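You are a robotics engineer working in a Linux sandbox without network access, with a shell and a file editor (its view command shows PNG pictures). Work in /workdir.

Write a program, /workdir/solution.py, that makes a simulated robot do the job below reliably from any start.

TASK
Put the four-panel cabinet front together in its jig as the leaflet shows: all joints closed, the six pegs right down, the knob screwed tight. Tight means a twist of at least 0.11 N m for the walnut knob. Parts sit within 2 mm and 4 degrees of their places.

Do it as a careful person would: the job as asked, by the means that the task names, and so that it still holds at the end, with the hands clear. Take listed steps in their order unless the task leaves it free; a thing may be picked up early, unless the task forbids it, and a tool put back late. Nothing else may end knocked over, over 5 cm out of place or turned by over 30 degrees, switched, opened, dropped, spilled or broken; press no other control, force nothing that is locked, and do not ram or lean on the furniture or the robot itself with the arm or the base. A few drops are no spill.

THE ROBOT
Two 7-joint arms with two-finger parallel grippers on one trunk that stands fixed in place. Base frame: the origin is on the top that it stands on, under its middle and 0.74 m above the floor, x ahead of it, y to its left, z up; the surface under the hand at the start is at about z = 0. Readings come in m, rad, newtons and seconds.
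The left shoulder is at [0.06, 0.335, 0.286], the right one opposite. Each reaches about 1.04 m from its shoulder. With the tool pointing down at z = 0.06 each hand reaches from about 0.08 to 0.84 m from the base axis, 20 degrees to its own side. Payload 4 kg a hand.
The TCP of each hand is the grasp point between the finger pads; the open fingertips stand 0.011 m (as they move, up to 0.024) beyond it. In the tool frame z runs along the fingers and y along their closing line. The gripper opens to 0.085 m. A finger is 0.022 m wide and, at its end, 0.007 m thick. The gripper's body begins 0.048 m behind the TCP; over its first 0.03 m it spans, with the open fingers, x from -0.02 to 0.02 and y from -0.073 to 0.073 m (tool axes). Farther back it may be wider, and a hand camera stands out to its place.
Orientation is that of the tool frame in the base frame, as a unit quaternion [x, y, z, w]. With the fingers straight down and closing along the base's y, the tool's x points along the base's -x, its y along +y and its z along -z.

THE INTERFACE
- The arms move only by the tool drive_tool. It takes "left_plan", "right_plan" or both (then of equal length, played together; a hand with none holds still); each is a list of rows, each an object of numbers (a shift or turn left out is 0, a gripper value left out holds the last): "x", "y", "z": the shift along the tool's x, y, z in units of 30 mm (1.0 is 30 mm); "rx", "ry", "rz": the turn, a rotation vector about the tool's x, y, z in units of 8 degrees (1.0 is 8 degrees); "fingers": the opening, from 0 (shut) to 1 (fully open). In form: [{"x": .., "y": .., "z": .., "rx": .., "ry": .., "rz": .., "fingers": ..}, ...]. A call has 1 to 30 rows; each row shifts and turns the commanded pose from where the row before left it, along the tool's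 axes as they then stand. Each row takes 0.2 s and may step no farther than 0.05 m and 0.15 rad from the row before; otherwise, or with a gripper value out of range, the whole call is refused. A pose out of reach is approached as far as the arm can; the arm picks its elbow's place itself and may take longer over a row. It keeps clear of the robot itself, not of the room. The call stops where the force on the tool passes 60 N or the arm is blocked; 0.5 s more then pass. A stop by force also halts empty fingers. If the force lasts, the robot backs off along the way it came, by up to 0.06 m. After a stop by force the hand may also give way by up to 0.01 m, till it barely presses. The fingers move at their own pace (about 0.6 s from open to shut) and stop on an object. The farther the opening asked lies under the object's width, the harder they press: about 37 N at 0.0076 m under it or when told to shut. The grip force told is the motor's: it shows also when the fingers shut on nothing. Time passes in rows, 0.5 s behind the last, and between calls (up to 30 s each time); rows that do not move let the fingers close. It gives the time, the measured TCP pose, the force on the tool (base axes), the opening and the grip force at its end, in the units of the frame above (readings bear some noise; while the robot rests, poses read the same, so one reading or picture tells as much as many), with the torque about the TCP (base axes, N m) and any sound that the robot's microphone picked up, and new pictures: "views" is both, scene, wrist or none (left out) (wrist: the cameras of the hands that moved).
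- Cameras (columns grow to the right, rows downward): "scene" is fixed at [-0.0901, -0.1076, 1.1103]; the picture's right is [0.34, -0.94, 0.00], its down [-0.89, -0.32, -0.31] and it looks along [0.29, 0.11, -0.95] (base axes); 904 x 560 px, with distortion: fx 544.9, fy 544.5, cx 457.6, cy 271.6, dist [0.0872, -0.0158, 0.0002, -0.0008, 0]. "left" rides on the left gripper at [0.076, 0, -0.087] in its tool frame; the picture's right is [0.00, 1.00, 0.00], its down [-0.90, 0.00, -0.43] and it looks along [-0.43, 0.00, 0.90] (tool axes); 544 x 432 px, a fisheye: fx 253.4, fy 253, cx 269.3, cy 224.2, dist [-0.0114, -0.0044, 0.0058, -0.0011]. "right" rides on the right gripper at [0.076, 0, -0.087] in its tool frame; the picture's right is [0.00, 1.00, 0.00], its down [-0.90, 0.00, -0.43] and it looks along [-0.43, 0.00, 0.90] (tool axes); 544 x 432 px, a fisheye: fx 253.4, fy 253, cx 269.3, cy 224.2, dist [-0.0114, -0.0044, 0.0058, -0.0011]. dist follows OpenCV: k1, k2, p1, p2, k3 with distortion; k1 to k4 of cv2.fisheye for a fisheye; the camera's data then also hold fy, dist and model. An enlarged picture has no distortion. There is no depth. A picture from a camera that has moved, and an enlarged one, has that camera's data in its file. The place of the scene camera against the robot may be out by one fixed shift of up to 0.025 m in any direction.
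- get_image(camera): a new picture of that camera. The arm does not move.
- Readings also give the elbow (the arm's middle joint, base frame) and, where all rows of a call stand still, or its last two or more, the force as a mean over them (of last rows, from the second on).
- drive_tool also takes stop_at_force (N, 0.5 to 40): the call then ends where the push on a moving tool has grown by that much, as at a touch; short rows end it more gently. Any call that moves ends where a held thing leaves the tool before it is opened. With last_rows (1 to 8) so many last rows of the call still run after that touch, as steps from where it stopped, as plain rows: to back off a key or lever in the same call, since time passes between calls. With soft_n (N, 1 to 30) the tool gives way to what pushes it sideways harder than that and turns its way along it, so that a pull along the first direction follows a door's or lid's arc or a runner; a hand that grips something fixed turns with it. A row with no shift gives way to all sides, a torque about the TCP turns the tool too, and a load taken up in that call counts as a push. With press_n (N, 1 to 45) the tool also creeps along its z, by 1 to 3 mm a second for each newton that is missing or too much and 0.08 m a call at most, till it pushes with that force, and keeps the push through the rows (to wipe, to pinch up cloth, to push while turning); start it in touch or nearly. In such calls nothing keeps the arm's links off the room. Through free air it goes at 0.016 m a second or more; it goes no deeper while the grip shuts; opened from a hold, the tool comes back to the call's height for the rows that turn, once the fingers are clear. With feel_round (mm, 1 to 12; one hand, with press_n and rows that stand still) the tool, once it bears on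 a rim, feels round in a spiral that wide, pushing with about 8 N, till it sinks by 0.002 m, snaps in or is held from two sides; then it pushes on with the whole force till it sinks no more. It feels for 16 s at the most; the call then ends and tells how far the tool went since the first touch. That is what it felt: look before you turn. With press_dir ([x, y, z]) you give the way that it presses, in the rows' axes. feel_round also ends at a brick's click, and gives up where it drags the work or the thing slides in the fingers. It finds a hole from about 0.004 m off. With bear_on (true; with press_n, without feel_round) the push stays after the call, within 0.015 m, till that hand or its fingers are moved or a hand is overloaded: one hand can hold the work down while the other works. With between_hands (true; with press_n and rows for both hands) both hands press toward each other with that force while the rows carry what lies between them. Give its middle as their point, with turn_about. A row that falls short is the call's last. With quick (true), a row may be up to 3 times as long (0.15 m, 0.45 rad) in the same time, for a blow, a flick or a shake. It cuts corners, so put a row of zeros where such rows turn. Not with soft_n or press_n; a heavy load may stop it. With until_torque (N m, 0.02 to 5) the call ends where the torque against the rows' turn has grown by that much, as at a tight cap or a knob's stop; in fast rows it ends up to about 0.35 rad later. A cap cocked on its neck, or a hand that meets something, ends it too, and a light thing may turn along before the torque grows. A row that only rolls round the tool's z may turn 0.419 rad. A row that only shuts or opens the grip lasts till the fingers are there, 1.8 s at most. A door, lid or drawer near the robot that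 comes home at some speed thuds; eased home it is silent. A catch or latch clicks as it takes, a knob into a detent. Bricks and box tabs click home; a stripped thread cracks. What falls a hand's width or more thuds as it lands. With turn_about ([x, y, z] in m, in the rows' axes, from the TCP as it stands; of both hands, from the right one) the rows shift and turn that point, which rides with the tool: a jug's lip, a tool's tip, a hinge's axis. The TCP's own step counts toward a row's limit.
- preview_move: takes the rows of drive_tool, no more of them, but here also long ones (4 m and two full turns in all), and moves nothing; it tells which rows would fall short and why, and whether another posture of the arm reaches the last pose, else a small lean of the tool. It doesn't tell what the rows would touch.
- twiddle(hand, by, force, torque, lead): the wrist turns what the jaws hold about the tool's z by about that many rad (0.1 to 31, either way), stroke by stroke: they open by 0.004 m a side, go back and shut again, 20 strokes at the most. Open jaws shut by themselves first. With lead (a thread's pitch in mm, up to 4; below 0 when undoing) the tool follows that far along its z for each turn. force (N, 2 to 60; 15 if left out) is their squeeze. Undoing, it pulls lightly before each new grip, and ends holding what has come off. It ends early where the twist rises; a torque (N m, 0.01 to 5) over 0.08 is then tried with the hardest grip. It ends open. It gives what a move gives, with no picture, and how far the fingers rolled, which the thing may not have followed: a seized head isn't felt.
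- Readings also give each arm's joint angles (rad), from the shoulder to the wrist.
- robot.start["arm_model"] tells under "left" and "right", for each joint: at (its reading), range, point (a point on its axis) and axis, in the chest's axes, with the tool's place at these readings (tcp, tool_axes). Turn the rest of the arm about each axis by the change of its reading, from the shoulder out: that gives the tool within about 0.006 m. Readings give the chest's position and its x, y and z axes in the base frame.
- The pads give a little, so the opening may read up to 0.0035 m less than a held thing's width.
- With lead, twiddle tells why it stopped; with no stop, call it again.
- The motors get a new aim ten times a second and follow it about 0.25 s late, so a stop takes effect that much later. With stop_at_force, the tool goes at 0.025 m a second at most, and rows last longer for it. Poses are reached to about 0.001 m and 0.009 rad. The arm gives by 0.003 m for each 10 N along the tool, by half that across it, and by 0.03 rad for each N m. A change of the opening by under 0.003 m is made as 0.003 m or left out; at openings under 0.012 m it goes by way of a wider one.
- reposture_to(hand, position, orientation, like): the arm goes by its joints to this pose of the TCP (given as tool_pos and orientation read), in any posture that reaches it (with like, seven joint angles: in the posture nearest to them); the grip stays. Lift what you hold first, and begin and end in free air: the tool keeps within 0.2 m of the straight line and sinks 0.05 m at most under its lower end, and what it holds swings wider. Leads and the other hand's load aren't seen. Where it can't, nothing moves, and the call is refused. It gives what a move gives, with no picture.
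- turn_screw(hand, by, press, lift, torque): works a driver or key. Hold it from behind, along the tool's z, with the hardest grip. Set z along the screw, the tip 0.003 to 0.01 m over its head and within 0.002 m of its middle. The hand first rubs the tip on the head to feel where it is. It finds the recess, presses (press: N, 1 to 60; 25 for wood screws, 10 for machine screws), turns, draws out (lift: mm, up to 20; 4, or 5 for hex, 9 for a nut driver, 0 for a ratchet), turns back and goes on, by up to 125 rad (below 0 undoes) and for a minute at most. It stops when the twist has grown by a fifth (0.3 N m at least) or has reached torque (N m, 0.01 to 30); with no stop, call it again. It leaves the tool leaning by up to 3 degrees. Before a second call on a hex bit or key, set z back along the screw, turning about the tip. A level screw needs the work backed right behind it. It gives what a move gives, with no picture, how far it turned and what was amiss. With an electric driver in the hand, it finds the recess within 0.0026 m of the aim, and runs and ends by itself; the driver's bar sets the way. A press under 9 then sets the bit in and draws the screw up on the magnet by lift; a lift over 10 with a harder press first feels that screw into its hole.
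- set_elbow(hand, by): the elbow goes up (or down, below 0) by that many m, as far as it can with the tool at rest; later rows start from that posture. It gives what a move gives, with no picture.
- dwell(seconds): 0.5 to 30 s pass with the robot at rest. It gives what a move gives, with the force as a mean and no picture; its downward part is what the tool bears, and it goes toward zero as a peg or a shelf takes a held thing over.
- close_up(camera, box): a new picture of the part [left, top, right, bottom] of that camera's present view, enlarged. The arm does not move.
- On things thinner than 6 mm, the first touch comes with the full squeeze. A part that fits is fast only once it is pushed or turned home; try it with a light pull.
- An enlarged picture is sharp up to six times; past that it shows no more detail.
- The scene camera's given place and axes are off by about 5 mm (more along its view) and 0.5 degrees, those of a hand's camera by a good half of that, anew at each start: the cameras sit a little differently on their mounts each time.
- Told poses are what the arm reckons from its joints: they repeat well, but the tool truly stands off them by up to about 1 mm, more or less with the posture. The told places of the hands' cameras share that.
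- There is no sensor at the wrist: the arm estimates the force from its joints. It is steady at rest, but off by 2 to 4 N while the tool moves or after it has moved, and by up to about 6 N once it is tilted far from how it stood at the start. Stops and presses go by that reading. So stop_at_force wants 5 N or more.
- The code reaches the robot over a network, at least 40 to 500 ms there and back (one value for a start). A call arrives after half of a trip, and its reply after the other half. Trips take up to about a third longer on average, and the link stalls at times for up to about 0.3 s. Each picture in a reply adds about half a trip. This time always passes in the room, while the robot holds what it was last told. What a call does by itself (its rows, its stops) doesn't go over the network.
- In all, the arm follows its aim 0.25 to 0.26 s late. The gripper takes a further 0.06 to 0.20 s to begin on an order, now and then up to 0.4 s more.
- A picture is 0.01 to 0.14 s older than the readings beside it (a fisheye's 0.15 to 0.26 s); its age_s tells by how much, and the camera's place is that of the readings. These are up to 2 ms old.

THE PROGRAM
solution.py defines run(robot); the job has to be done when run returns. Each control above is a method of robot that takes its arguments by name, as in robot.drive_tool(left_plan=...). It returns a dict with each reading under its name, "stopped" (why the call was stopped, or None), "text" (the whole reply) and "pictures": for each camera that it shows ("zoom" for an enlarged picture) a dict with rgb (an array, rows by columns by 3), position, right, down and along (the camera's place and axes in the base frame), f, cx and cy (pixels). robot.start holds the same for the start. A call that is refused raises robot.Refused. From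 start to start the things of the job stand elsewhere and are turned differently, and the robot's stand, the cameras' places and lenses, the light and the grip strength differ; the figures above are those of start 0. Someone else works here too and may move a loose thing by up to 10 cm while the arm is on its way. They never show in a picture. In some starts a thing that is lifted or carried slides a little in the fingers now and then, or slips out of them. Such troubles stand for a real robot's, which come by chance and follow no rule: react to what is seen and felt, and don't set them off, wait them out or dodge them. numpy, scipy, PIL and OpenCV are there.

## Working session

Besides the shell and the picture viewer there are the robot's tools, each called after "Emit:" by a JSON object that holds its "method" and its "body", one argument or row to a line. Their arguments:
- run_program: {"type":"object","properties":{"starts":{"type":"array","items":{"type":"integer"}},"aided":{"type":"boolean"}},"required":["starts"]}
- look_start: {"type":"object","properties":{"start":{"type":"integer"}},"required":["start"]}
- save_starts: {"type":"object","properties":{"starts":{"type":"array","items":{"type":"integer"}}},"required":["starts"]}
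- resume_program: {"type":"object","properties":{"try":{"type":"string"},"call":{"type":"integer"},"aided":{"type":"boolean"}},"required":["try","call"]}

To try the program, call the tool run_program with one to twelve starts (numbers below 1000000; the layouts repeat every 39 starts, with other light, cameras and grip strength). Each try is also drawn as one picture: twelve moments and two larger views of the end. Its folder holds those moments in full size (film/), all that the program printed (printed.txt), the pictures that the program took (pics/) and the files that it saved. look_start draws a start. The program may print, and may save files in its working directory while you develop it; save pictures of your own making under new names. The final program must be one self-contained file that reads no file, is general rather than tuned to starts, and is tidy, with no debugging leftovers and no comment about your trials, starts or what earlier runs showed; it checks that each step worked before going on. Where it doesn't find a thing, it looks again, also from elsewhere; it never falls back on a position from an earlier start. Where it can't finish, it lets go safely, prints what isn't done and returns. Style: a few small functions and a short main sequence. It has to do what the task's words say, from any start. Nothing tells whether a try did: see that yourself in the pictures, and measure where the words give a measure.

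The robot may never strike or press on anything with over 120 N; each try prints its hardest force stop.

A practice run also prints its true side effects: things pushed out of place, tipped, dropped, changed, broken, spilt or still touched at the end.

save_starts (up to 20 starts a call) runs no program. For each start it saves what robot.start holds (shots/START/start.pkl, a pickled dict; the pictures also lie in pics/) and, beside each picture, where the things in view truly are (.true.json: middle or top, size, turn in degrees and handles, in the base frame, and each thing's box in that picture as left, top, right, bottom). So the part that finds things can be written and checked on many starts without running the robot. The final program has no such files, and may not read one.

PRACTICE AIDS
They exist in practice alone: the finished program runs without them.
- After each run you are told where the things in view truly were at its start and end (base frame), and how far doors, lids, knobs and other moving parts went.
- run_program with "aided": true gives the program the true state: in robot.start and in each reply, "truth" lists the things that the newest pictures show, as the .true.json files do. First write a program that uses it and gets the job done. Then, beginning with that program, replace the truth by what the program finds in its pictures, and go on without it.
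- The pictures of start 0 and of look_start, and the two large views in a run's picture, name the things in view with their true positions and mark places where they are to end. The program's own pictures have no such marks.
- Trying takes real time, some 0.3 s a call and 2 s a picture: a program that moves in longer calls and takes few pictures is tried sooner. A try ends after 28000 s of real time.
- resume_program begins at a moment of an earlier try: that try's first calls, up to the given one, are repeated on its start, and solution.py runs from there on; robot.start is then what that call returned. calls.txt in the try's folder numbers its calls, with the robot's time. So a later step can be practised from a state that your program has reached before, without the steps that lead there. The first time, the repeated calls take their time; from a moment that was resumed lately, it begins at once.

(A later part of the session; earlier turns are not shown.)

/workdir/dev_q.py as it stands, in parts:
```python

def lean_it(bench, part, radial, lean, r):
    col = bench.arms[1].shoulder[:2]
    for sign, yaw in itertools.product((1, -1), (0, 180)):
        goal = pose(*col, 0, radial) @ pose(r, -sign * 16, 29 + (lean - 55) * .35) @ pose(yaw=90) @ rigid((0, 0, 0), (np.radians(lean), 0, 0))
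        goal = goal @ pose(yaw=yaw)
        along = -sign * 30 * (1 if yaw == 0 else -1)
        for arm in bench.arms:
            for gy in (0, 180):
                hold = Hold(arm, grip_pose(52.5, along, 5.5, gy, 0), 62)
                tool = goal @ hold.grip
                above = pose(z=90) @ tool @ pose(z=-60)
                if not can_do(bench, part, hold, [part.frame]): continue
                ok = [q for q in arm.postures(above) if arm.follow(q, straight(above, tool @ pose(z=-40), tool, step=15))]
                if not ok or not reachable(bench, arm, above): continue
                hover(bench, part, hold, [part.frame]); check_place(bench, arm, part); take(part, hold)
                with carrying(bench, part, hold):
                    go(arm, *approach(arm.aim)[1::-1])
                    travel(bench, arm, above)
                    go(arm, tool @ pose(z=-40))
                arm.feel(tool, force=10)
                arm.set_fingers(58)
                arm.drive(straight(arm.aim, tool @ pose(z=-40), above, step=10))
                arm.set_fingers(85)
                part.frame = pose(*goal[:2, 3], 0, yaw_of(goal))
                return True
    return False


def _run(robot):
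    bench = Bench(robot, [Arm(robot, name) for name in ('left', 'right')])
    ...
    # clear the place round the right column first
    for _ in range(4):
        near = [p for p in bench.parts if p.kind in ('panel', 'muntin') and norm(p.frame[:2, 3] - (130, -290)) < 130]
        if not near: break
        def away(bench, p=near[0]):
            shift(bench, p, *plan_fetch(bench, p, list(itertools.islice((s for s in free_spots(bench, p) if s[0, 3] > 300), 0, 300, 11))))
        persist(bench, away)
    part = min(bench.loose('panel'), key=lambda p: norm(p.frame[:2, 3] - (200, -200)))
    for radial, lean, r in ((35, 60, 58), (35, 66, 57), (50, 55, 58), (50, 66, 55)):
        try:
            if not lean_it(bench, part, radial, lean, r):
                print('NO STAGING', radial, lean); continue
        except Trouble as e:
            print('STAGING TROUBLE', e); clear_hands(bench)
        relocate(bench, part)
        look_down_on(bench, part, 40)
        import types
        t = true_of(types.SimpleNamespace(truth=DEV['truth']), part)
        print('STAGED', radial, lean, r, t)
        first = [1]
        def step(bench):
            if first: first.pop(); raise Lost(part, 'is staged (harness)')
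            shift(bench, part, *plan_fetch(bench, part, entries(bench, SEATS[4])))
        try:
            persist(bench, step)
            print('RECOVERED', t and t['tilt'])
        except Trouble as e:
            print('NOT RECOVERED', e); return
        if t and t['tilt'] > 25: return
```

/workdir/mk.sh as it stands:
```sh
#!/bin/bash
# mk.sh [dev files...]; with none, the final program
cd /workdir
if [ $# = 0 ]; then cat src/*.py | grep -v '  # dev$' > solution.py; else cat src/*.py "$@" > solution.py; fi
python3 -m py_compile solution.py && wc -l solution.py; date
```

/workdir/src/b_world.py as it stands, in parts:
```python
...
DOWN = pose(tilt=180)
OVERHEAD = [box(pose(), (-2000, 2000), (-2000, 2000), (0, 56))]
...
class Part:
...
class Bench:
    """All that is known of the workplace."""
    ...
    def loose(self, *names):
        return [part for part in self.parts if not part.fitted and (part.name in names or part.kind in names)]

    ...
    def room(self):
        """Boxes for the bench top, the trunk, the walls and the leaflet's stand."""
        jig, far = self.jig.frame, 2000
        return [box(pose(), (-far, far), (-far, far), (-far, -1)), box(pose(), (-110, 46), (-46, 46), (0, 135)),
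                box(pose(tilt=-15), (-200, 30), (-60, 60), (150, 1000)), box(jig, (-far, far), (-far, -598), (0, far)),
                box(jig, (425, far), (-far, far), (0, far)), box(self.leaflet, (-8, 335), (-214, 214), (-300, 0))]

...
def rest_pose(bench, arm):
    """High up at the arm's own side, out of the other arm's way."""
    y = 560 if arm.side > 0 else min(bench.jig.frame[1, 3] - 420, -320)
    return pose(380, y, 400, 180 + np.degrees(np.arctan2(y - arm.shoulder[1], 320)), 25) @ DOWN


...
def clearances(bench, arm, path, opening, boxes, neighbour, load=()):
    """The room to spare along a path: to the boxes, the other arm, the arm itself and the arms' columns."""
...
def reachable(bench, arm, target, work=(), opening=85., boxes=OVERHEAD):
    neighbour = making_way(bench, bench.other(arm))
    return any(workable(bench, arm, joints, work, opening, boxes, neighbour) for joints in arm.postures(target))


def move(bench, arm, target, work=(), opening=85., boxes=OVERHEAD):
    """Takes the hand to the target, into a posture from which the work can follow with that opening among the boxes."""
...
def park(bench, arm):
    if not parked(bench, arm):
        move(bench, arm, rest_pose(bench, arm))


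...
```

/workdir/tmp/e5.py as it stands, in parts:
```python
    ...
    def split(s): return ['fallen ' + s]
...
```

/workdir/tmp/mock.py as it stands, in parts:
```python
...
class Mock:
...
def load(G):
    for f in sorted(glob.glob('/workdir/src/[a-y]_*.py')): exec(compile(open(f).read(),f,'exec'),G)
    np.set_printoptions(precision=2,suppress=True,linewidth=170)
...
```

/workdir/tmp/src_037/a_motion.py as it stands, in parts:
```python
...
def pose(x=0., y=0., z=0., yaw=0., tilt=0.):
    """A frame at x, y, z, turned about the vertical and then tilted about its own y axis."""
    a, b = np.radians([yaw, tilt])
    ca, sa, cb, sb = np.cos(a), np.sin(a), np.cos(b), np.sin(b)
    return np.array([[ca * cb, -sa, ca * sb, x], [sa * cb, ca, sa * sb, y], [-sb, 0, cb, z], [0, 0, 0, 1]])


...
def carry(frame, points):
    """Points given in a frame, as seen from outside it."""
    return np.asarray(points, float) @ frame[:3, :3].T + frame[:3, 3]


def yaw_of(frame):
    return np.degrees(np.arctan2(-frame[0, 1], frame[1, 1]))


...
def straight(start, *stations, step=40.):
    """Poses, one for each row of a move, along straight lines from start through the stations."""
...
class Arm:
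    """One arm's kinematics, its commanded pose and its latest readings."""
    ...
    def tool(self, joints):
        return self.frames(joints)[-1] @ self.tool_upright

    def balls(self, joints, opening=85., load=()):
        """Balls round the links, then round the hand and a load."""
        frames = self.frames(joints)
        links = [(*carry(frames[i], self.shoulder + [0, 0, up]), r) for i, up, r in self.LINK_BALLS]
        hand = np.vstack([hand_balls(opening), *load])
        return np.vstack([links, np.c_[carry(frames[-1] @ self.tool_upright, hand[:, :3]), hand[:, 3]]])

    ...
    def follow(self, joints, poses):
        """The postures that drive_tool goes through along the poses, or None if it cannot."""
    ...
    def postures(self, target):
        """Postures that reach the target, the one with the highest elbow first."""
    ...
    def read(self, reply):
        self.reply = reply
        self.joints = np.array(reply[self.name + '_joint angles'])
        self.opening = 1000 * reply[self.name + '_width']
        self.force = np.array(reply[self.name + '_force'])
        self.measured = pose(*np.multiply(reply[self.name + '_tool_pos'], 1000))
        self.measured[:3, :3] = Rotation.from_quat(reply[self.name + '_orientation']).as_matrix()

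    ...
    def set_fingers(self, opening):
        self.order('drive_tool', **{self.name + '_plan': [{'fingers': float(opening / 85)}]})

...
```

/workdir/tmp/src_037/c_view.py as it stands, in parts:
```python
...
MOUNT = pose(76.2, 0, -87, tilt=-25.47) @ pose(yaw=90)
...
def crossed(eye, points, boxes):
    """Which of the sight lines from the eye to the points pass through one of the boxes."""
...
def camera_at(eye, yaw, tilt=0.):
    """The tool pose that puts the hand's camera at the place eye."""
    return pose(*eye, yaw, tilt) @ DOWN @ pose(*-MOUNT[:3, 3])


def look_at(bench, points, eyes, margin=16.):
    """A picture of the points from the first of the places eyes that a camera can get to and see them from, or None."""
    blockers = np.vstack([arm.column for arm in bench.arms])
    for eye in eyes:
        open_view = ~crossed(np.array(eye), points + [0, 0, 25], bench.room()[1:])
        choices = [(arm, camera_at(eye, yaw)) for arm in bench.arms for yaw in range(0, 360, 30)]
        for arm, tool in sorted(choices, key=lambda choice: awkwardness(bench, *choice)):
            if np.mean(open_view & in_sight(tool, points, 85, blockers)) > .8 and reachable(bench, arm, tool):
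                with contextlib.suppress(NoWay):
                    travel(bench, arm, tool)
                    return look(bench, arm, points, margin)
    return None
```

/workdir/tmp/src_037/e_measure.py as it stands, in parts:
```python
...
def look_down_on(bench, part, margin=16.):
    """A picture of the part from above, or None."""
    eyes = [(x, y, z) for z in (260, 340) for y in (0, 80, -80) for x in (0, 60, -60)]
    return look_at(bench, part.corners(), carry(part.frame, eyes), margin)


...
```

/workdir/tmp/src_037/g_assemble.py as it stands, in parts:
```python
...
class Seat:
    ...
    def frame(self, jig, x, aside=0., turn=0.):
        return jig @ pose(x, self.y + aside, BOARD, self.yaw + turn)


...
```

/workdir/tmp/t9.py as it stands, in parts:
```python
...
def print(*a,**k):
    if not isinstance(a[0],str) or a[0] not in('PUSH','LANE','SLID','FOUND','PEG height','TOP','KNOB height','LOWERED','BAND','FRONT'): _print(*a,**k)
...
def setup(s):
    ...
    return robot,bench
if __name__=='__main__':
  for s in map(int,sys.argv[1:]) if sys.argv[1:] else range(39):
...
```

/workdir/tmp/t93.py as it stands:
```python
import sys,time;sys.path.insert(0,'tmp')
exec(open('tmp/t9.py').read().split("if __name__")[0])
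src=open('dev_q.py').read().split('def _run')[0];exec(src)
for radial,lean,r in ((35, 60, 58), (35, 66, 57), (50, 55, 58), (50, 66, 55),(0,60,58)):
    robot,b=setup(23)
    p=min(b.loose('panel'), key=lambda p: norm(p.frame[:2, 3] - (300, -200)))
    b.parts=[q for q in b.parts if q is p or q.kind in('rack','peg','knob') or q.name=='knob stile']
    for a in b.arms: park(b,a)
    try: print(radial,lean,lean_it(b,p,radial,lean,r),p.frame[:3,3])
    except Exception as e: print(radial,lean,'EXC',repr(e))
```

```bash
cd /workdir && cat > tmp/t94.py <<'E'
import pickle,glob,numpy as np,re
np.set_printoptions(precision=2,suppress=True,linewidth=200)
for f in sorted(glob.glob('runs/040_start1043/state_*.pkl'),key=lambda f:int(re.findall(r'_(\d+)\.pkl',f)[0])):
    st=pickle.load(open(f,'rb'));a=st['arms'][1];print(f,st['jig'][:2,3],a['joints'],a['measured'][:3,3])
f=open('runs/040_start1043/views.pkl','rb');n=0
while True:
    try:r=pickle.load(f)
    except EOFError:break
    b=r['blockers']
    e=b[9+5] if r['arm']=='right' else b[9+6+9+5]
    print(n,r['arm'],r['tag'][:40],'right elbow ball',e.round(), 'gap to wall',(e[1]-60-(r['jig'][1,3]-598)).round() if r['jig'] is not None else '');n+=1
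E
python3 tmp/t94.py
```

```text
runs/040_start1043/state_0.pkl [315.  99.] [-0.16  0.32 -0.79  1.51  0.23  1.4   2.5 ] [ 428.6 -167.1  326.7]
runs/040_start1043/state_48.pkl [311.21 101.89] [-0.06  0.46 -0.44  1.79  0.23  0.95  0.04] [ 464.7 -223.5  172.8]
runs/040_start1043/state_90.pkl [311.21 101.89] [ 0.03 -0.3   0.01  1.9  -0.    1.11  0.01] [ 380.6 -319.8  399.6]
runs/040_start1043/state_135.pkl [311.21 101.89] [ 0.73 -0.06  0.58  2.42  0.05  0.78  2.43] [ 263.5 -302.7  172.4]
runs/040_start1043/state_179.pkl [311.21 101.89] [ 1.4   0.3   0.31  1.95 -0.11  0.92  0.02] [208.    8.3 184.7]
runs/040_start1043/state_212.pkl [311.21 101.89] [ 0.03 -0.3   0.    1.89  0.    1.11 -0.  ] [ 379.9 -319.8  399.7]
0 left run right elbow ball [ 180. -354.  689.   60.] gap to wall 
1 right run right elbow ball [ 180. -354.  689.   60.] gap to wall 
2 right look/looks/survey/look_round/persist/per right elbow ball [ 224. -313.  673.   60.] gap to wall 126.0
3 right look/looks/survey/look_round/persist/per right elbow ball [ -11. -342.  701.   60.] gap to wall 97.0
4 right look/looks/survey/look_round/persist/per right elbow ball [ 143. -252.  691.   60.] gap to wall 187.0
5 right look/looks/calibrate/look_round/persist/ right elbow ball [196. -81. 596.  60.] gap to wall 358.0
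6 right look/looks/calibrate/look_round/persist/ right elbow ball [216. -85. 590.  60.] gap to wall 354.0
7 right look/looks/calibrate/look_round/persist/ right elbow ball [247. -72. 560.  60.] gap to wall 367.0
8 right look/looks/calibrate/look_round/persist/ right elbow ball [ 218. -141.  628.   60.] gap to wall 298.0
9 right look/looks/calibrate/look_round/persist/ right elbow ball [ 193. -268.  680.   60.] gap to wall 171.0
10 right look/looks/calibrate/look_round/persist/ right elbow ball [ 255. -223.  644.   60.] gap to wall 216.0
11 right look/looks/calibrate/look_round/persist/ right elbow ball [ 270. -277.  647.   60.] gap to wall 162.0
12 left look/looks/survey/look_round/persist/per right elbow ball [ -63. -269.  684.   60.] gap to wall 167.0
13 left look/looks/survey/look_round/persist/per right elbow ball [ -63. -269.  684.   60.] gap to wall 167.0
14 left look/looks/survey/look_round/persist/per right elbow ball [ -63. -269.  684.   60.] gap to wall 167.0
15 left look/looks/calibrate/look_round/persist/ right elbow ball [ -63. -269.  684.   60.] gap to wall 167.0
16 left look/looks/calibrate/look_round/persist/ right elbow ball [ -63. -269.  684.   60.] gap to wall 167.0
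17 left look/looks/calibrate/look_round/persist/ right elbow ball [ -63. -269.  684.   60.] gap to wall 167.0
18 left look/looks/calibrate/look_round/persist/ right elbow ball [ -63. -269.  684.   60.] gap to wall 167.0
19 left look/looks/calibrate/look_round/persist/ right elbow ball [ -63. -269.  684.   60.] gap to wall 167.0
20 left look/looks/calibrate/look_round/persist/ right elbow ball [ -63. -269.  684.   60.] gap to wall 167.0
21 left look/looks/calibrate/look_round/persist/ right elbow ball [ -63. -269.  684.   60.] gap to wall 167.0
22 right look/look_at/look_down_on/find_pegs/look right elbow ball [ 240. -342.  666.   60.] gap to wall 94.0
23 right look/find_pegs/look_round/persist/persis right elbow ball [ 240. -342.  666.   60.] gap to wall 94.0
24 right look/check_place/bring/shift/away/persis right elbow ball [ 287. -293.  639.   60.] gap to wall 143.0
25 right look/look_at/relocate/recover/persist/pe right elbow ball [ 103. -322.  705.   60.] gap to wall 114.0
26 right look/look_at/look_down_on/recover/persis right elbow ball [ 150. -316.  697.   60.] gap to wall 120.0
27 right look/check_place/bring/shift/away/persis right elbow ball [ 235. -268.  664.   60.] gap to wall 168.0
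28 left look/check_place/lean_it/run right elbow ball [ -66. -334.  688.   60.] gap to wall 102.0
29 left look/look_at/relocate/run right elbow ball [ -66. -334.  688.   60.] gap to wall 102.0
30 left look/look_at/look_down_on/run right elbow ball [ -66. -334.  688.   60.] gap to wall 102.0
31 right look/look_at/relocate/recover/persist/pe right elbow ball [-115. -275.  665.   60.] gap to wall 161.0
32 right look/look_at/look_down_on/recover/persis right elbow ball [  46. -343.  707.   60.] gap to wall 93.0
33 right look/drag/plan_fetch/step/persist/persis right elbow ball [ 258. -267.  652.   60.] gap to wall 169.0
34 right look/check_place/bring/shift/step/persis right elbow ball [ 214. -151.  635.   60.] gap to wall 285.0
35 right look/check_place/lean_it/run right elbow ball [133. -60. 601.  60.] gap to wall 376.0
36 right look/look_at/relocate/run right elbow ball [ -99. -391.  671.   60.] gap to wall 45.0
37 right look/look_at/look_down_on/run right elbow ball [  46. -344.  707.   60.] gap to wall 92.0
38 right look/look_at/relocate/recover/persist/pe right elbow ball [-166. -314.  642.   60.] gap to wall 122.0
39 right look/look_at/look_down_on/recover/persis right elbow ball [  43. -333.  707.   60.] gap to wall 103.0
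40 right look/drag/plan_fetch/step/persist/persis right elbow ball [ 243. -239.  654.   60.] gap to wall 197.0
41 right look/check_place/bring/shift/step/persis right elbow ball [ 213. -154.  637.   60.] gap to wall 282.0
42 right look/check_place/lean_it/run right elbow ball [130. -60. 601.  60.] gap to wall 376.0
43 right look/look_at/relocate/run right elbow ball [  80. -241.  697.   60.] gap to wall 195.0
44 right look/look_at/look_down_on/run right elbow ball [  82. -205.  688.   60.] gap to wall 231.0
45 right look/look_at/relocate/recover/persist/pe right elbow ball [  74. -247.  698.   60.] gap to wall 189.0
46 right look/look_at/look_down_on/recover/persis right elbow ball [  85. -206.  688.   60.] gap to wall 230.0
47 right look/check_place/bring/shift/step/persis right elbow ball [ 116. -126.  650.   60.] gap to wall 310.0
48 left look/check_place/lean_it/run right elbow ball [ -64. -334.  688.   60.] gap to wall 102.0
49 left look/look_at/relocate/run right elbow ball [ -64. -334.  688.   60.] gap to wall 102.0
50 left look/look_at/look_down_on/run right elbow ball [ -64. -334.  688.   60.] gap to wall 102.0
51 right look/drag/plan_fetch/step/persist/persis right elbow ball [ 199. -175.  652.   60.] gap to wall 261.0
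52 left look/check_place/bring/shift/step/persis right elbow ball [ -65. -304.  687.   60.] gap to wall 132.0
```

```bash
cd /workdir; cat > tmp/t95.py <<'E'
import sys;sys.path.insert(0,'tmp');from mock import *
load(globals())
np.set_printoptions(precision=2,suppress=True,linewidth=200)
st=pickle.load(open('runs/040_start1043/state_212.pkl','rb'))
robot=Mock(1037,globals())
arms=[]
for d in st['arms']:
    a=Arm.__new__(Arm);a.__dict__.update(d);a.robot=robot;arms.append(a)
b=Bench(robot,arms,Part('jig',st['jig']),st['leaflet'],[Part(**p) for p in st['parts']])
L,R=arms
L.joints=next(L.postures(rest_pose(b,L)));L.aim=L.measured=L.tool(L.joints)
print('limits',R.limits.T)
q=np.array([0.69,-0.36,0.04,2.29,-0.12,1.34,0.29]);print('blocked',R.balls(q)[:7],R.tool(q)[:3,3],clearances(b,R,[q],85,OVERHEAD,L.balls(L.joints)))
def drive(self,poses,*o,**k):
    p=self.follow(self.joints,poses)
    for q in p: print('  ',q,self.tool(q)[:3,3].round(),clearances(b,self,[q],85,OVERHEAD,L.balls(L.joints)).round(),self.balls(q)[5].round())
    return True
Arm.drive=drive
for yaw in range(0,360,30):
    t=camera_at((117,-283,340),yaw)
    if norm(t[:3,3]-(81.9,-219,253))<25: print(yaw,t[:3,3])
for yaw in range(0,360,30):
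    t=pose(81.9,-219,253,yaw)@DOWN
    if reachable(b,R,t): print('yaw',yaw,carry(t,MOUNT[:3,3]));move(b,R,t)
E
python3 tmp/t95.py
```

```text
limits [[-2.9  -2.05 -2.9   0.15 -2.9  -1.91 -2.9 ]
 [ 2.9   2.05  2.9   2.42  2.9   1.91  2.9 ]]
blocked [[  59.97 -329.93  285.91   60.  ]
 [  38.23 -347.86  360.79   52.  ]
 [  14.11 -367.76  445.18   48.  ]
 [ -10.35 -387.93  529.41   48.  ]
 [ -32.09 -405.86  604.28   50.  ]
 [ -54.56 -424.37  680.25   60.  ]
 [   4.71 -378.6   652.11   48.  ]] [ 122.63 -234.49  265.07] [ -3.91 415.9   34.17 451.85  44.38]
120 [  78.9  -217.01  253.  ]
yaw 120 [ 120.   -284.99  340.  ]
   [ 0.03 -0.3   0.    1.89  0.    1.11 -0.  ] [ 380. -320.  400.] [ 87. 499. 206. 546. 261.] [ -64. -334.  688.   60.]
   [ 0.02 -0.33 -0.06  1.94 -0.04  1.14 -0.15] [ 353. -294.  387.] [ 88. 499. 198. 546. 237.] [ -79. -333.  684.   60.]
   [ 0.01 -0.37 -0.13  1.98 -0.08  1.17 -0.29] [ 324. -270.  373.] [ 89. 491. 182. 546. 202.] [ -93. -331.  678.   60.]
   [-0.01 -0.4  -0.19  2.03 -0.12  1.2  -0.43] [ 294. -251.  358.] [ 91. 478. 147. 534. 166.] [-108. -328.  672.   60.]
   [-0.04 -0.44 -0.25  2.07 -0.16  1.23 -0.56] [ 262. -235.  344.] [ 91. 461. 114. 509. 132.] [-124. -324.  665.   60.]
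   [-0.06 -0.49 -0.31  2.12 -0.2   1.27 -0.69] [ 230. -223.  329.] [ 91. 447.  81. 488. 100.] [-140. -318.  656.   60.]
   [-0.09 -0.53 -0.37  2.17 -0.24  1.31 -0.81] [ 198. -215.  313.] [ 91. 434.  51. 472.  70.] [-158. -310.  646.   60.]
   [-0.13 -0.59 -0.42  2.21 -0.28  1.35 -0.92] [ 166. -211.  297.] [ 91. 424.  26. 460.  45.] [-176. -301.  634.   60.]
   [-0.16 -0.65 -0.47  2.26 -0.32  1.4  -1.03] [ 134. -211.  281.] [ 91. 417.   9. 453.  25.] [-195. -289.  619.   60.]
   [-0.2  -0.71 -0.51  2.31 -0.34  1.45 -1.12] [ 104. -214.  265.] [ 91. 412.   1. 452.  13.] [-214. -276.  601.   60.]
   [-0.23 -0.76 -0.53  2.34 -0.36  1.5  -1.19] [  82. -219.  253.] [ 91. 410.   1. 454.  10.] [-229. -265.  586.   60.]
yaw 240 [ 120.   -153.01  340.  ]
   [ 0.13 -0.63 -0.49  2.34 -0.29  1.38  0.56] [  82. -219.  253.] [ 55. 381.  21. 416.  28.] [-190. -365.  623.   60.]
   [ 0.13 -0.63 -0.49  2.34 -0.29  1.38  0.56] [  82. -219.  253.] [ 55. 381.  21. 416.  28.] [-190. -365.  623.   60.]
yaw 270 [  81.9 -142.8  340. ]
   [ 0.13 -0.63 -0.49  2.34 -0.29  1.38  0.56] [  82. -219.  253.] [ 55. 381.  21. 416.  28.] [-190. -365.  623.   60.]
   [ 0.18 -0.61 -0.49  2.34 -0.28  1.37  0.63] [  82. -219.  253.] [ 44. 376.  24. 411.  33.] [-183. -377.  627.   60.]
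   [ 0.23 -0.6  -0.47  2.34 -0.27  1.35  0.7 ] [  82. -219.  253.] [ 33. 372.  24. 407.  39.] [-176. -387.  631.   60.]
   [ 0.28 -0.59 -0.46  2.34 -0.26  1.34  0.77] [  82. -219.  253.] [ 23. 369.  24. 404.  39.] [-168. -397.  634.   60.]
   [ 0.33 -0.57 -0.45  2.34 -0.24  1.33  0.84] [  82. -219.  253.] [ 14. 367.  24. 403.  38.] [-160. -406.  637.   60.]
   [ 0.36 -0.56 -0.44  2.34 -0.24  1.33  0.89] [  82. -219.  253.] [  8. 366.  24. 402.  34.] [-155. -412.  639.   60.]
yaw 300 [  43.8  -153.01  340.  ]
   [ 0.13 -0.63 -0.49  2.34 -0.29  1.38  1.61] [  82. -219.  253.] [ 55. 376.   2. 412.  10.] [-190. -365.  623.   60.]
   [ 0.13 -0.63 -0.49  2.34 -0.29  1.38  1.61] [  82. -219.  253.] [ 55. 376.   2. 412.  10.] [-190. -365.  623.   60.]
```

```bash
cd /workdir && cat > tmp/t96.py <<'E'
import glob,re,numpy as np
rows=[]
for f in sorted(glob.glob('runs/0[234]*/printed.txt')):
    if int(f[5:8])<22: continue
    L=open(f).read().split('\n');prev={}
    for i,l in enumerate(L):
        m=re.match(r'\s+(\d+)\s+([\d.]+) ([lr]) (\S+)\s+(\S+)\s+n\s*(\d+) to \[(.*?)\] err .* dq (-?[\d.]+) w',l)
        if not m: continue
        p=np.array(m[7].split(),float);s=np.array([60,330 if m[3]=='l' else -330])
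        r=np.linalg.norm(p[:2]-s);r0=prev.get(m[3],999);prev[m[3]]=r
        nxt=L[i+1] if i+1<len(L) else ''
        rows.append((f[5:-12],int(m[1]),m[3],m[4],r,r0,p[2],float(m[8]),'stopped' in l,nxt.split()[-1][:40] if 'VIEW' in nxt else '',int(m[6])))
mv=[r for r in rows if r[3]=='move']
print(len(rows),len(mv))
for lo,hi in((0,120),(120,150),(150,180),(180,220),(220,280),(280,999)):
    d=np.array([r[7] for r in mv if lo<=r[4]<hi]);print(lo,hi,len(d),(d>.15).sum(),(d>.3).sum(),(d<0).sum())
for r in rows:
    if r[7]>.22 and (r[3]=='move' or not r[8]): print(r[0],r[1],r[2],r[3],round(r[4]),round(r[5]),r[6],r[7],r[8],r[9],r[10])
E
python3 tmp/t96.py | head -90
```

```text
32026 10671
0 120 23 5 4 0
120 150 27 3 2 0
150 180 77 1 0 0
180 220 431 6 4 0
220 280 898 3 2 0
280 999 9215 113 80 0
025_start339 455 r move 314 302 197.6 0.43 False look/press_down/drive_peg/persist/persis 12
025_start340 61 l move 316 300 103.0 0.59 False look/look_at/is_grooved/identify/install 9
025_start340 132 l move 342 485 147.2 0.23 False  11
025_start340 150 l move 545 170 131.5 0.86 True  22
025_start342 294 r move 133 332 253.0 0.28 False look/look_at/relocate/recover/persist/pe 11
025_start344 58 l move 270 368 103.0 0.6 False look/look_at/is_grooved/identify/install 8
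025_start345 6 r move 216 465 283.0 0.23 False look/looks/survey/look_round/persist/per 6
025_start347 52 l move 205 215 173.0 0.69 False look/look_at/look_down_on/stile_marks/id 9
025_start347 75 l move 425 382 138.7 0.25 False look/check_place/slide_in/install/persis 4
025_start349 309 l move 354 336 138.7 1.48 True  13
026_start236 112 l move 415 425 147.2 0.49 False  9
026_start256 9 r move 350 169 203.0 1.52 False look/looks/calibrate/look_round/persist/ 12
026_start256 177 r move 430 219 400.0 0.58 False  14
026_start256 241 r move 430 233 400.0 0.68 False  13
026_start321 270 r move 385 247 136.2 0.67 True  27
026_start402 107 l move 329 371 135.2 0.52 False look/check_place/bring/shift/install/per 10
026_start402 113 l move 288 329 147.2 0.7 False  9
026_start405 299 l move 397 295 138.7 0.36 False  13
026_start406 182 r move 430 219 400.0 0.62 False  14
026_start406 239 r move 430 232 400.0 0.48 False  13
026_start408 457 r move 351 241 134.7 0.35 True  11
026_start409 164 l move 338 232 103.0 0.47 False look/look_at/is_grooved/identify/install 5
026_start412 62 r move 347 170 203.0 0.37 False look/looks/calibrate/look_round/persist/ 11
026_start412 115 r move 347 170 203.0 0.36 False look/looks/calibrate/look_round/persist/ 11
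026_start412 168 r move 347 170 203.0 0.3 False look/looks/calibrate/look_round/persist/ 13
026_start412 593 r move 347 170 203.0 1.49 False look/looks/calibrate/look_round/persist/ 12
026_start421 54 l move 282 200 173.0 0.3 False look/look_at/look_down_on/stile_marks/id 5
026_start421 108 l move 286 370 135.2 0.33 False look/check_place/bring/shift/install/per 12
026_start421 114 l move 287 284 147.2 1.08 False  9
027_start412 177 r move 431 219 400.0 0.6 False  14
027_start412 231 r move 431 233 400.0 0.66 False  13
027_start457 62 l move 316 300 103.0 0.59 False look/look_at/is_grooved/identify/install 9
027_start462 230 r move 358 253 139.5 0.28 True  14
027_start465 113 l move 343 329 147.2 0.85 True  26
027_start470 115 l move 414 424 147.2 0.46 False  9
027_start472 162 r move 385 236 115.0 0.48 False look/look_at/is_grooved/identify/install 5
027_start474 55 l move 416 266 103.0 0.38 False look/look_at/is_grooved/identify/install 8
027_start474 94 l move 420 497 139.2 0.75 True  18
027_start474 194 r move 332 278 136.0 1.34 True  24
027_start484 181 r move 430 219 400.0 0.68 False  14
027_start484 238 r move 430 232 400.0 0.46 False  13
027_start491 134 l move 211 371 130.7 0.97 False look/check_place/bring/shift/install/per 14
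027_start491 140 l move 491 211 142.7 0.68 False  25
027_start498 292 r move 131 332 253.0 0.87 False look/look_at/relocate/recover/persist/pe 11
028_start471 109 l move 349 500 139.2 0.75 True  14
028_start510 234 l move 736 346 127.5 0.39 False look/check_place/bring/shift/install/per 17
028_start519 107 l move 328 378 135.2 0.48 False look/check_place/bring/shift/install/per 10
028_start519 113 l move 288 329 147.2 0.7 False  9
028_start558 106 l move 328 372 135.2 0.56 False look/check_place/bring/shift/install/per 10
028_start558 112 l move 289 329 147.2 0.69 False  9
028_start567 113 l move 327 280 139.2 1.13 True  24
028_start567 322 l move 406 428 138.7 0.56 False  12
028_start584 443 l move 477 398 134.5 0.43 False look/check_place/bring/bring_over/set_pe 13
028_start584 484 l move 477 398 134.5 0.42 False look/check_place/bring/bring_over/set_pe 13
028_start584 525 l move 478 398 134.5 0.4 False look/check_place/bring/bring_over/set_pe 13
028_start584 566 l move 479 398 134.5 0.4 False look/check_place/bring/bring_over/set_pe 13
028_start584 607 l move 478 398 134.5 0.4 False look/check_place/bring/bring_over/set_pe 13
028_start601 181 r move 430 219 400.0 0.65 False  14
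028_start601 238 r move 430 232 400.0 0.56 False  13
028_start601 325 r move 348 383 253.0 0.41 False look/look_at/relocate/recover/persist/pe 5
028_start601 340 r move 430 219 400.0 0.63 False  14
028_start614 301 l move 275 327 138.7 1.0 False  11
028_start614 447 r let_go 536 539 169.5 0.56 False  4
029_start623 524 l move 415 383 197.6 0.54 False look/press_down/drive_peg/persist/persis 12
029_start631 66 l move 354 267 126.7 0.59 False look/check_place/bring/bring/shift/insta 11
029_start631 107 l move 390 440 135.2 0.25 False look/check_place/bring/bring/shift/insta 13
029_start631 113 l move 341 390 147.2 0.3 False  13
029_start631 138 l move 236 199 141.0 0.26 False look/check_place/bring/bring/hand_over/s 5
029_start631 157 r move 348 409 253.0 0.34 False look/look_at/relocate/recover/persist/pe 5
029_start631 250 r move 438 301 139.3 0.89 True  13
029_start631 476 r move 376 362 173.0 0.28 False look/look_at/look_down_on/find_pegs/reco 2
029_start640 182 r move 430 218 400.0 0.66 False  14
029_start640 239 r move 430 232 400.0 0.44 False  13
029_start644 111 l move 413 323 147.2 0.8 False  9
029_start644 429 r move 328 313 173.0 0.86 False look/look_at/look_down_on/find_pegs/reco 9
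029_start644 455 l move 207 340 173.0 1.34 False look/look_at/look_down_on/orange_patch/f 9
029_start644 473 l move 207 318 173.0 0.81 False look/look_at/look_down_on/orange_patch/f 13
029_start644 475 l move 340 207 173.0 0.5 False look/look_at/look_down_on/orange_patch/f 9
029_start644 502 r move 328 313 173.0 0.91 False look/look_at/look_down_on/find_pegs/reco 9
029_start644 548 l move 340 207 173.0 0.85 False look/look_at/look_down_on/orange_patch/f 9
029_start644 575 r move 328 313 173.0 0.93 False look/look_at/look_down_on/find_pegs/reco 9
029_start646 180 r move 431 219 400.0 0.64 False  14
029_start646 235 r move 431 233 400.0 0.72 False  14
```

```bash
cd /workdir && cat >> tmp/t96.py <<'E'
import collections
print('-----')
c=collections.defaultdict(list)
for r in mv:
    if r[4]<180: c[('/'.join(r[9].split('/')[1:3]),int(r[4]//30*30))].append(r[7])
for k,v in sorted(c.items()): print(k,len(v),np.sum(np.array(v)>.15),max(v))
print('----- recent right arm')
for r in mv:
    if r[7]>.22 and r[2]=='r' and not r[8] and int(r[0][:3])>=30: print(r[0],r[1],r[2],r[3],round(r[4]),round(r[5]),r[6],r[7],r[9],r[10])
E
python3 tmp/t96.py | sed -n '/-----/,$p'
```

```text
-----
('', 60) 1 1 0.65
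('', 90) 2 2 0.98
('', 120) 2 1 1.04
('check_place/bring', 150) 39 0 0.11
('drag/plan_fetch', 120) 9 0 0.05
('drag/plan_fetch', 150) 6 0 0.02
('look_at/relocate', 90) 20 2 0.79
('look_at/relocate', 120) 16 2 0.87
('look_at/relocate', 150) 10 1 0.16
('looks/survey', 150) 22 0 0.07
----- recent right arm
040_start1037 138 r move 110 332 253.0 0.79 look/look_at/relocate/recover/persist/pe 21
040_start1040 93 r move 94 212 253.0 0.28 look/look_at/relocate/recover/persist/pe 10
040_start1040 177 r move 332 116 400.0 0.37  11
040_start1040 225 r move 332 116 400.0 0.69  11
```

```bash
cd /workdir && cat > tmp/t97.py <<'E'
import sys,time;sys.path.insert(0,'tmp')
exec(open('tmp/t9.py').read().split("if __name__")[0])
def travel(b,arm,tool,*a): R.append((arm.name,norm(tool[:2,3]-arm.shoulder[:2])))
for s in (29,23,0,5):
    robot,b=setup(s)
    p=b.loose('panel')[0]
    for a in b.arms: park(b,a)
    jy=b.jig.frame[1,3];print('layout',s,'jig y',round(jy))
    for x in (200,160,120,80,40,0):
        line=''
        for y in range(-720,601,40):
            p.frame=pose(x,y,0,90)
            if y<jy-570 or min(norm(np.subtract((x,y),c)) for c in((60,330),(60,-330),(0,0)))<65: line+=' ';continue
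            R=[];place=p.frame[:3,3]
            near=look_at(b, place[None], [place + (x, y, 340) for x, y in ((0, 0), (80, 0), (80, 100), (80, -100))], None)
            down=look_down_on(b,p)
            line+='X' if not near and not down else 'n' if not near else 'd' if not down else '!' if min(r for _,r in R)<165 else '.'
        print(f'{x:4d} {line}')
E
python3 tmp/t97.py > tmp/o_before.txt; python3 - <<'E'
p='/workdir/src/c_view.py';s=open(p).read()
old='''    """A picture of the points from the first of the places eyes that a camera can get to and see them from, or None."""
    blockers = np.vstack([arm.column for arm in bench.arms])
    for eye in eyes:
        open_view = ~crossed(np.array(eye), points + [0, 0, 25], bench.room()[1:])
        choices = [(arm, camera_at(eye, yaw)) for arm in bench.arms for yaw in range(0, 360, 30)]
'''
new=old+'''        # With the hand close to its own shoulder, an arm may swing its elbow out towards the wall.
        choices = [(arm, tool) for arm, tool in choices if norm(tool[:2, 3] - arm.shoulder[:2]) > 170]
'''
assert old in s
open(p,'w').write(s.replace(old,new))
E
python3 tmp/t97.py > tmp/o_after.txt; paste tmp/o_before.txt tmp/o_after.txt
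```

```text
layout 29 jig y 100	layout 29 jig y 100
 200        !!!!!!!!.......!!!!!!!!!!..	 200        ...........................
 160        !!!!..!!!.....!!!..!!!!!!..	 160        ...........................
 120        !!d d.............d d!!!!..	 120        ..d d.............d d......
  80        !d   !...........!   d!!!!.	  80        .d   .............   d.....
  40        !d   !...d   d...!   d!!!!.	  40        nX   ....d   d....   d.....
   0        !!d d!.!!d   d!!.!d d!!!!..	   0        nnX d....d   d....d d......
layout 23 jig y 0	layout 23 jig y 0
 200     d!!!!!!!!!!.......!!!!!!!!!!..	 200     d.............................
 160     d!!!!!!..!!!.....!!!..!!!!!!..	 160     d.............................
 120     d!!!!d d.............d d!!!!!.	 120     d....d d.............d d......
  80     d!!!d   ............!   d!!!!.	  80     d...d   .............   d.....
  40     d!!!d   ....d   d...!   d!!!!.	  40     d...d   ....d   d....   d.....
   0     d!!!!d d..!!d   d!!.!d d!!!!..	   0     d....d d....d   d....d d......
layout 0 jig y 50	layout 0 jig y 50
 200      d!!!!!!!!!.......!!!!!!!!!!..	 200      d............................
 160      d!!!!!..!!!.....!!!..!!!!!!..	 160      d............................
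 120      d.!!d d.............d d!!!!!.	 120      d...d d.............d d......
  80      d!!d   !...........!   d!!!!.	  80      d..d   .............   d.....
  40      d!!d   !...d   d...!   d!!!!.	  40      dn.X   ....d   d....   d.....
   0      d.!!d d!.!!d   d!!.!d d!!!!!.	   0      Xn.nX d....d   d....d d......
layout 5 jig y 0	layout 5 jig y 0
 200     d!!!!!!!!!!.......!!!!!!!!!!..	 200     d.............................
 160     d!!!!!!..!!!.....!!!..!!!!!!..	 160     d.............................
 120     d!!!!d d.............d d!!!!..	 120     d....d d.............d d......
  80     d!!!d   ............!   d!!!!.	  80     d...d   .............   d.....
  40     d!!!d   !...d   d...!   d!!!!.	  40     d...d   ....d   d....   d.....
   0     d!!!!d d..!!d   d!!.!d d!!!!..	   0     d....d d....d   d....d d......
```

```bash
cd /workdir && python3 - <<'E'
p='dev_q.py';s=open(p).read()
old='''                arm.set_fingers(58)
                arm.drive(straight(arm.aim, tool @ pose(z=-40), above, step=10))
'''
new='''                arm.set_fingers(58)
                off = pose(*(goal[:3, 0] * np.sign(along) * 45))
                if MODE[0]:
                    arm.drive([off @ tool, off @ tool])
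                    arm.drive(straight(arm.aim, off @ tool @ pose(z=-40), above, step=10))
                else:
                    arm.drive([pose(z=3) @ tool @ pose(z=-40)] * 2)
                    arm.drive(straight(arm.aim, above, step=10))
'''
assert old in s
s=s.replace(old,new).replace('def lean_it','MODE = [1]\n\n\ndef lean_it')
s=s.replace('''    for radial, lean, r in ((35, 60, 58), (35, 66, 57), (50, 55, 58), (50, 66, 55)):
''','''    for radial, lean, r, MODE[0] in ((10, 66, 53, 1), (30, 72, 51, 1), (10, 72, 50, 0), (40, 60, 54, 1)):
''')
s=s.replace('''        first = [1]
''','''        first = [1]
        part.drags = int(not (t and t['tilt'] > 25))
''')
s+='''

_ps = plan_shove
def plan_shove(bench, part):
    r = _ps(bench, part)
    print('SHOVE', part.frame[:2, 3], yaw_of(part.frame), r and (r[0].arm.name, r[1][:2, 3]))
    return r
'''
open(p,'w').write(s)
E
python3 tmp/t93.py; ./mk.sh dev_log.py dev_q.py
```

```text
35 60 True [ 116.66 -309.76    0.  ]
35 66 True [ 115.84 -310.34    0.  ]
50 55 True [ 109.51 -295.78    0.  ]
50 66 True [ 107.58 -298.08    0.  ]
0 60 True [ 117.97 -345.92    0.  ]
2010 solution.py
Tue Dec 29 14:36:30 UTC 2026
```

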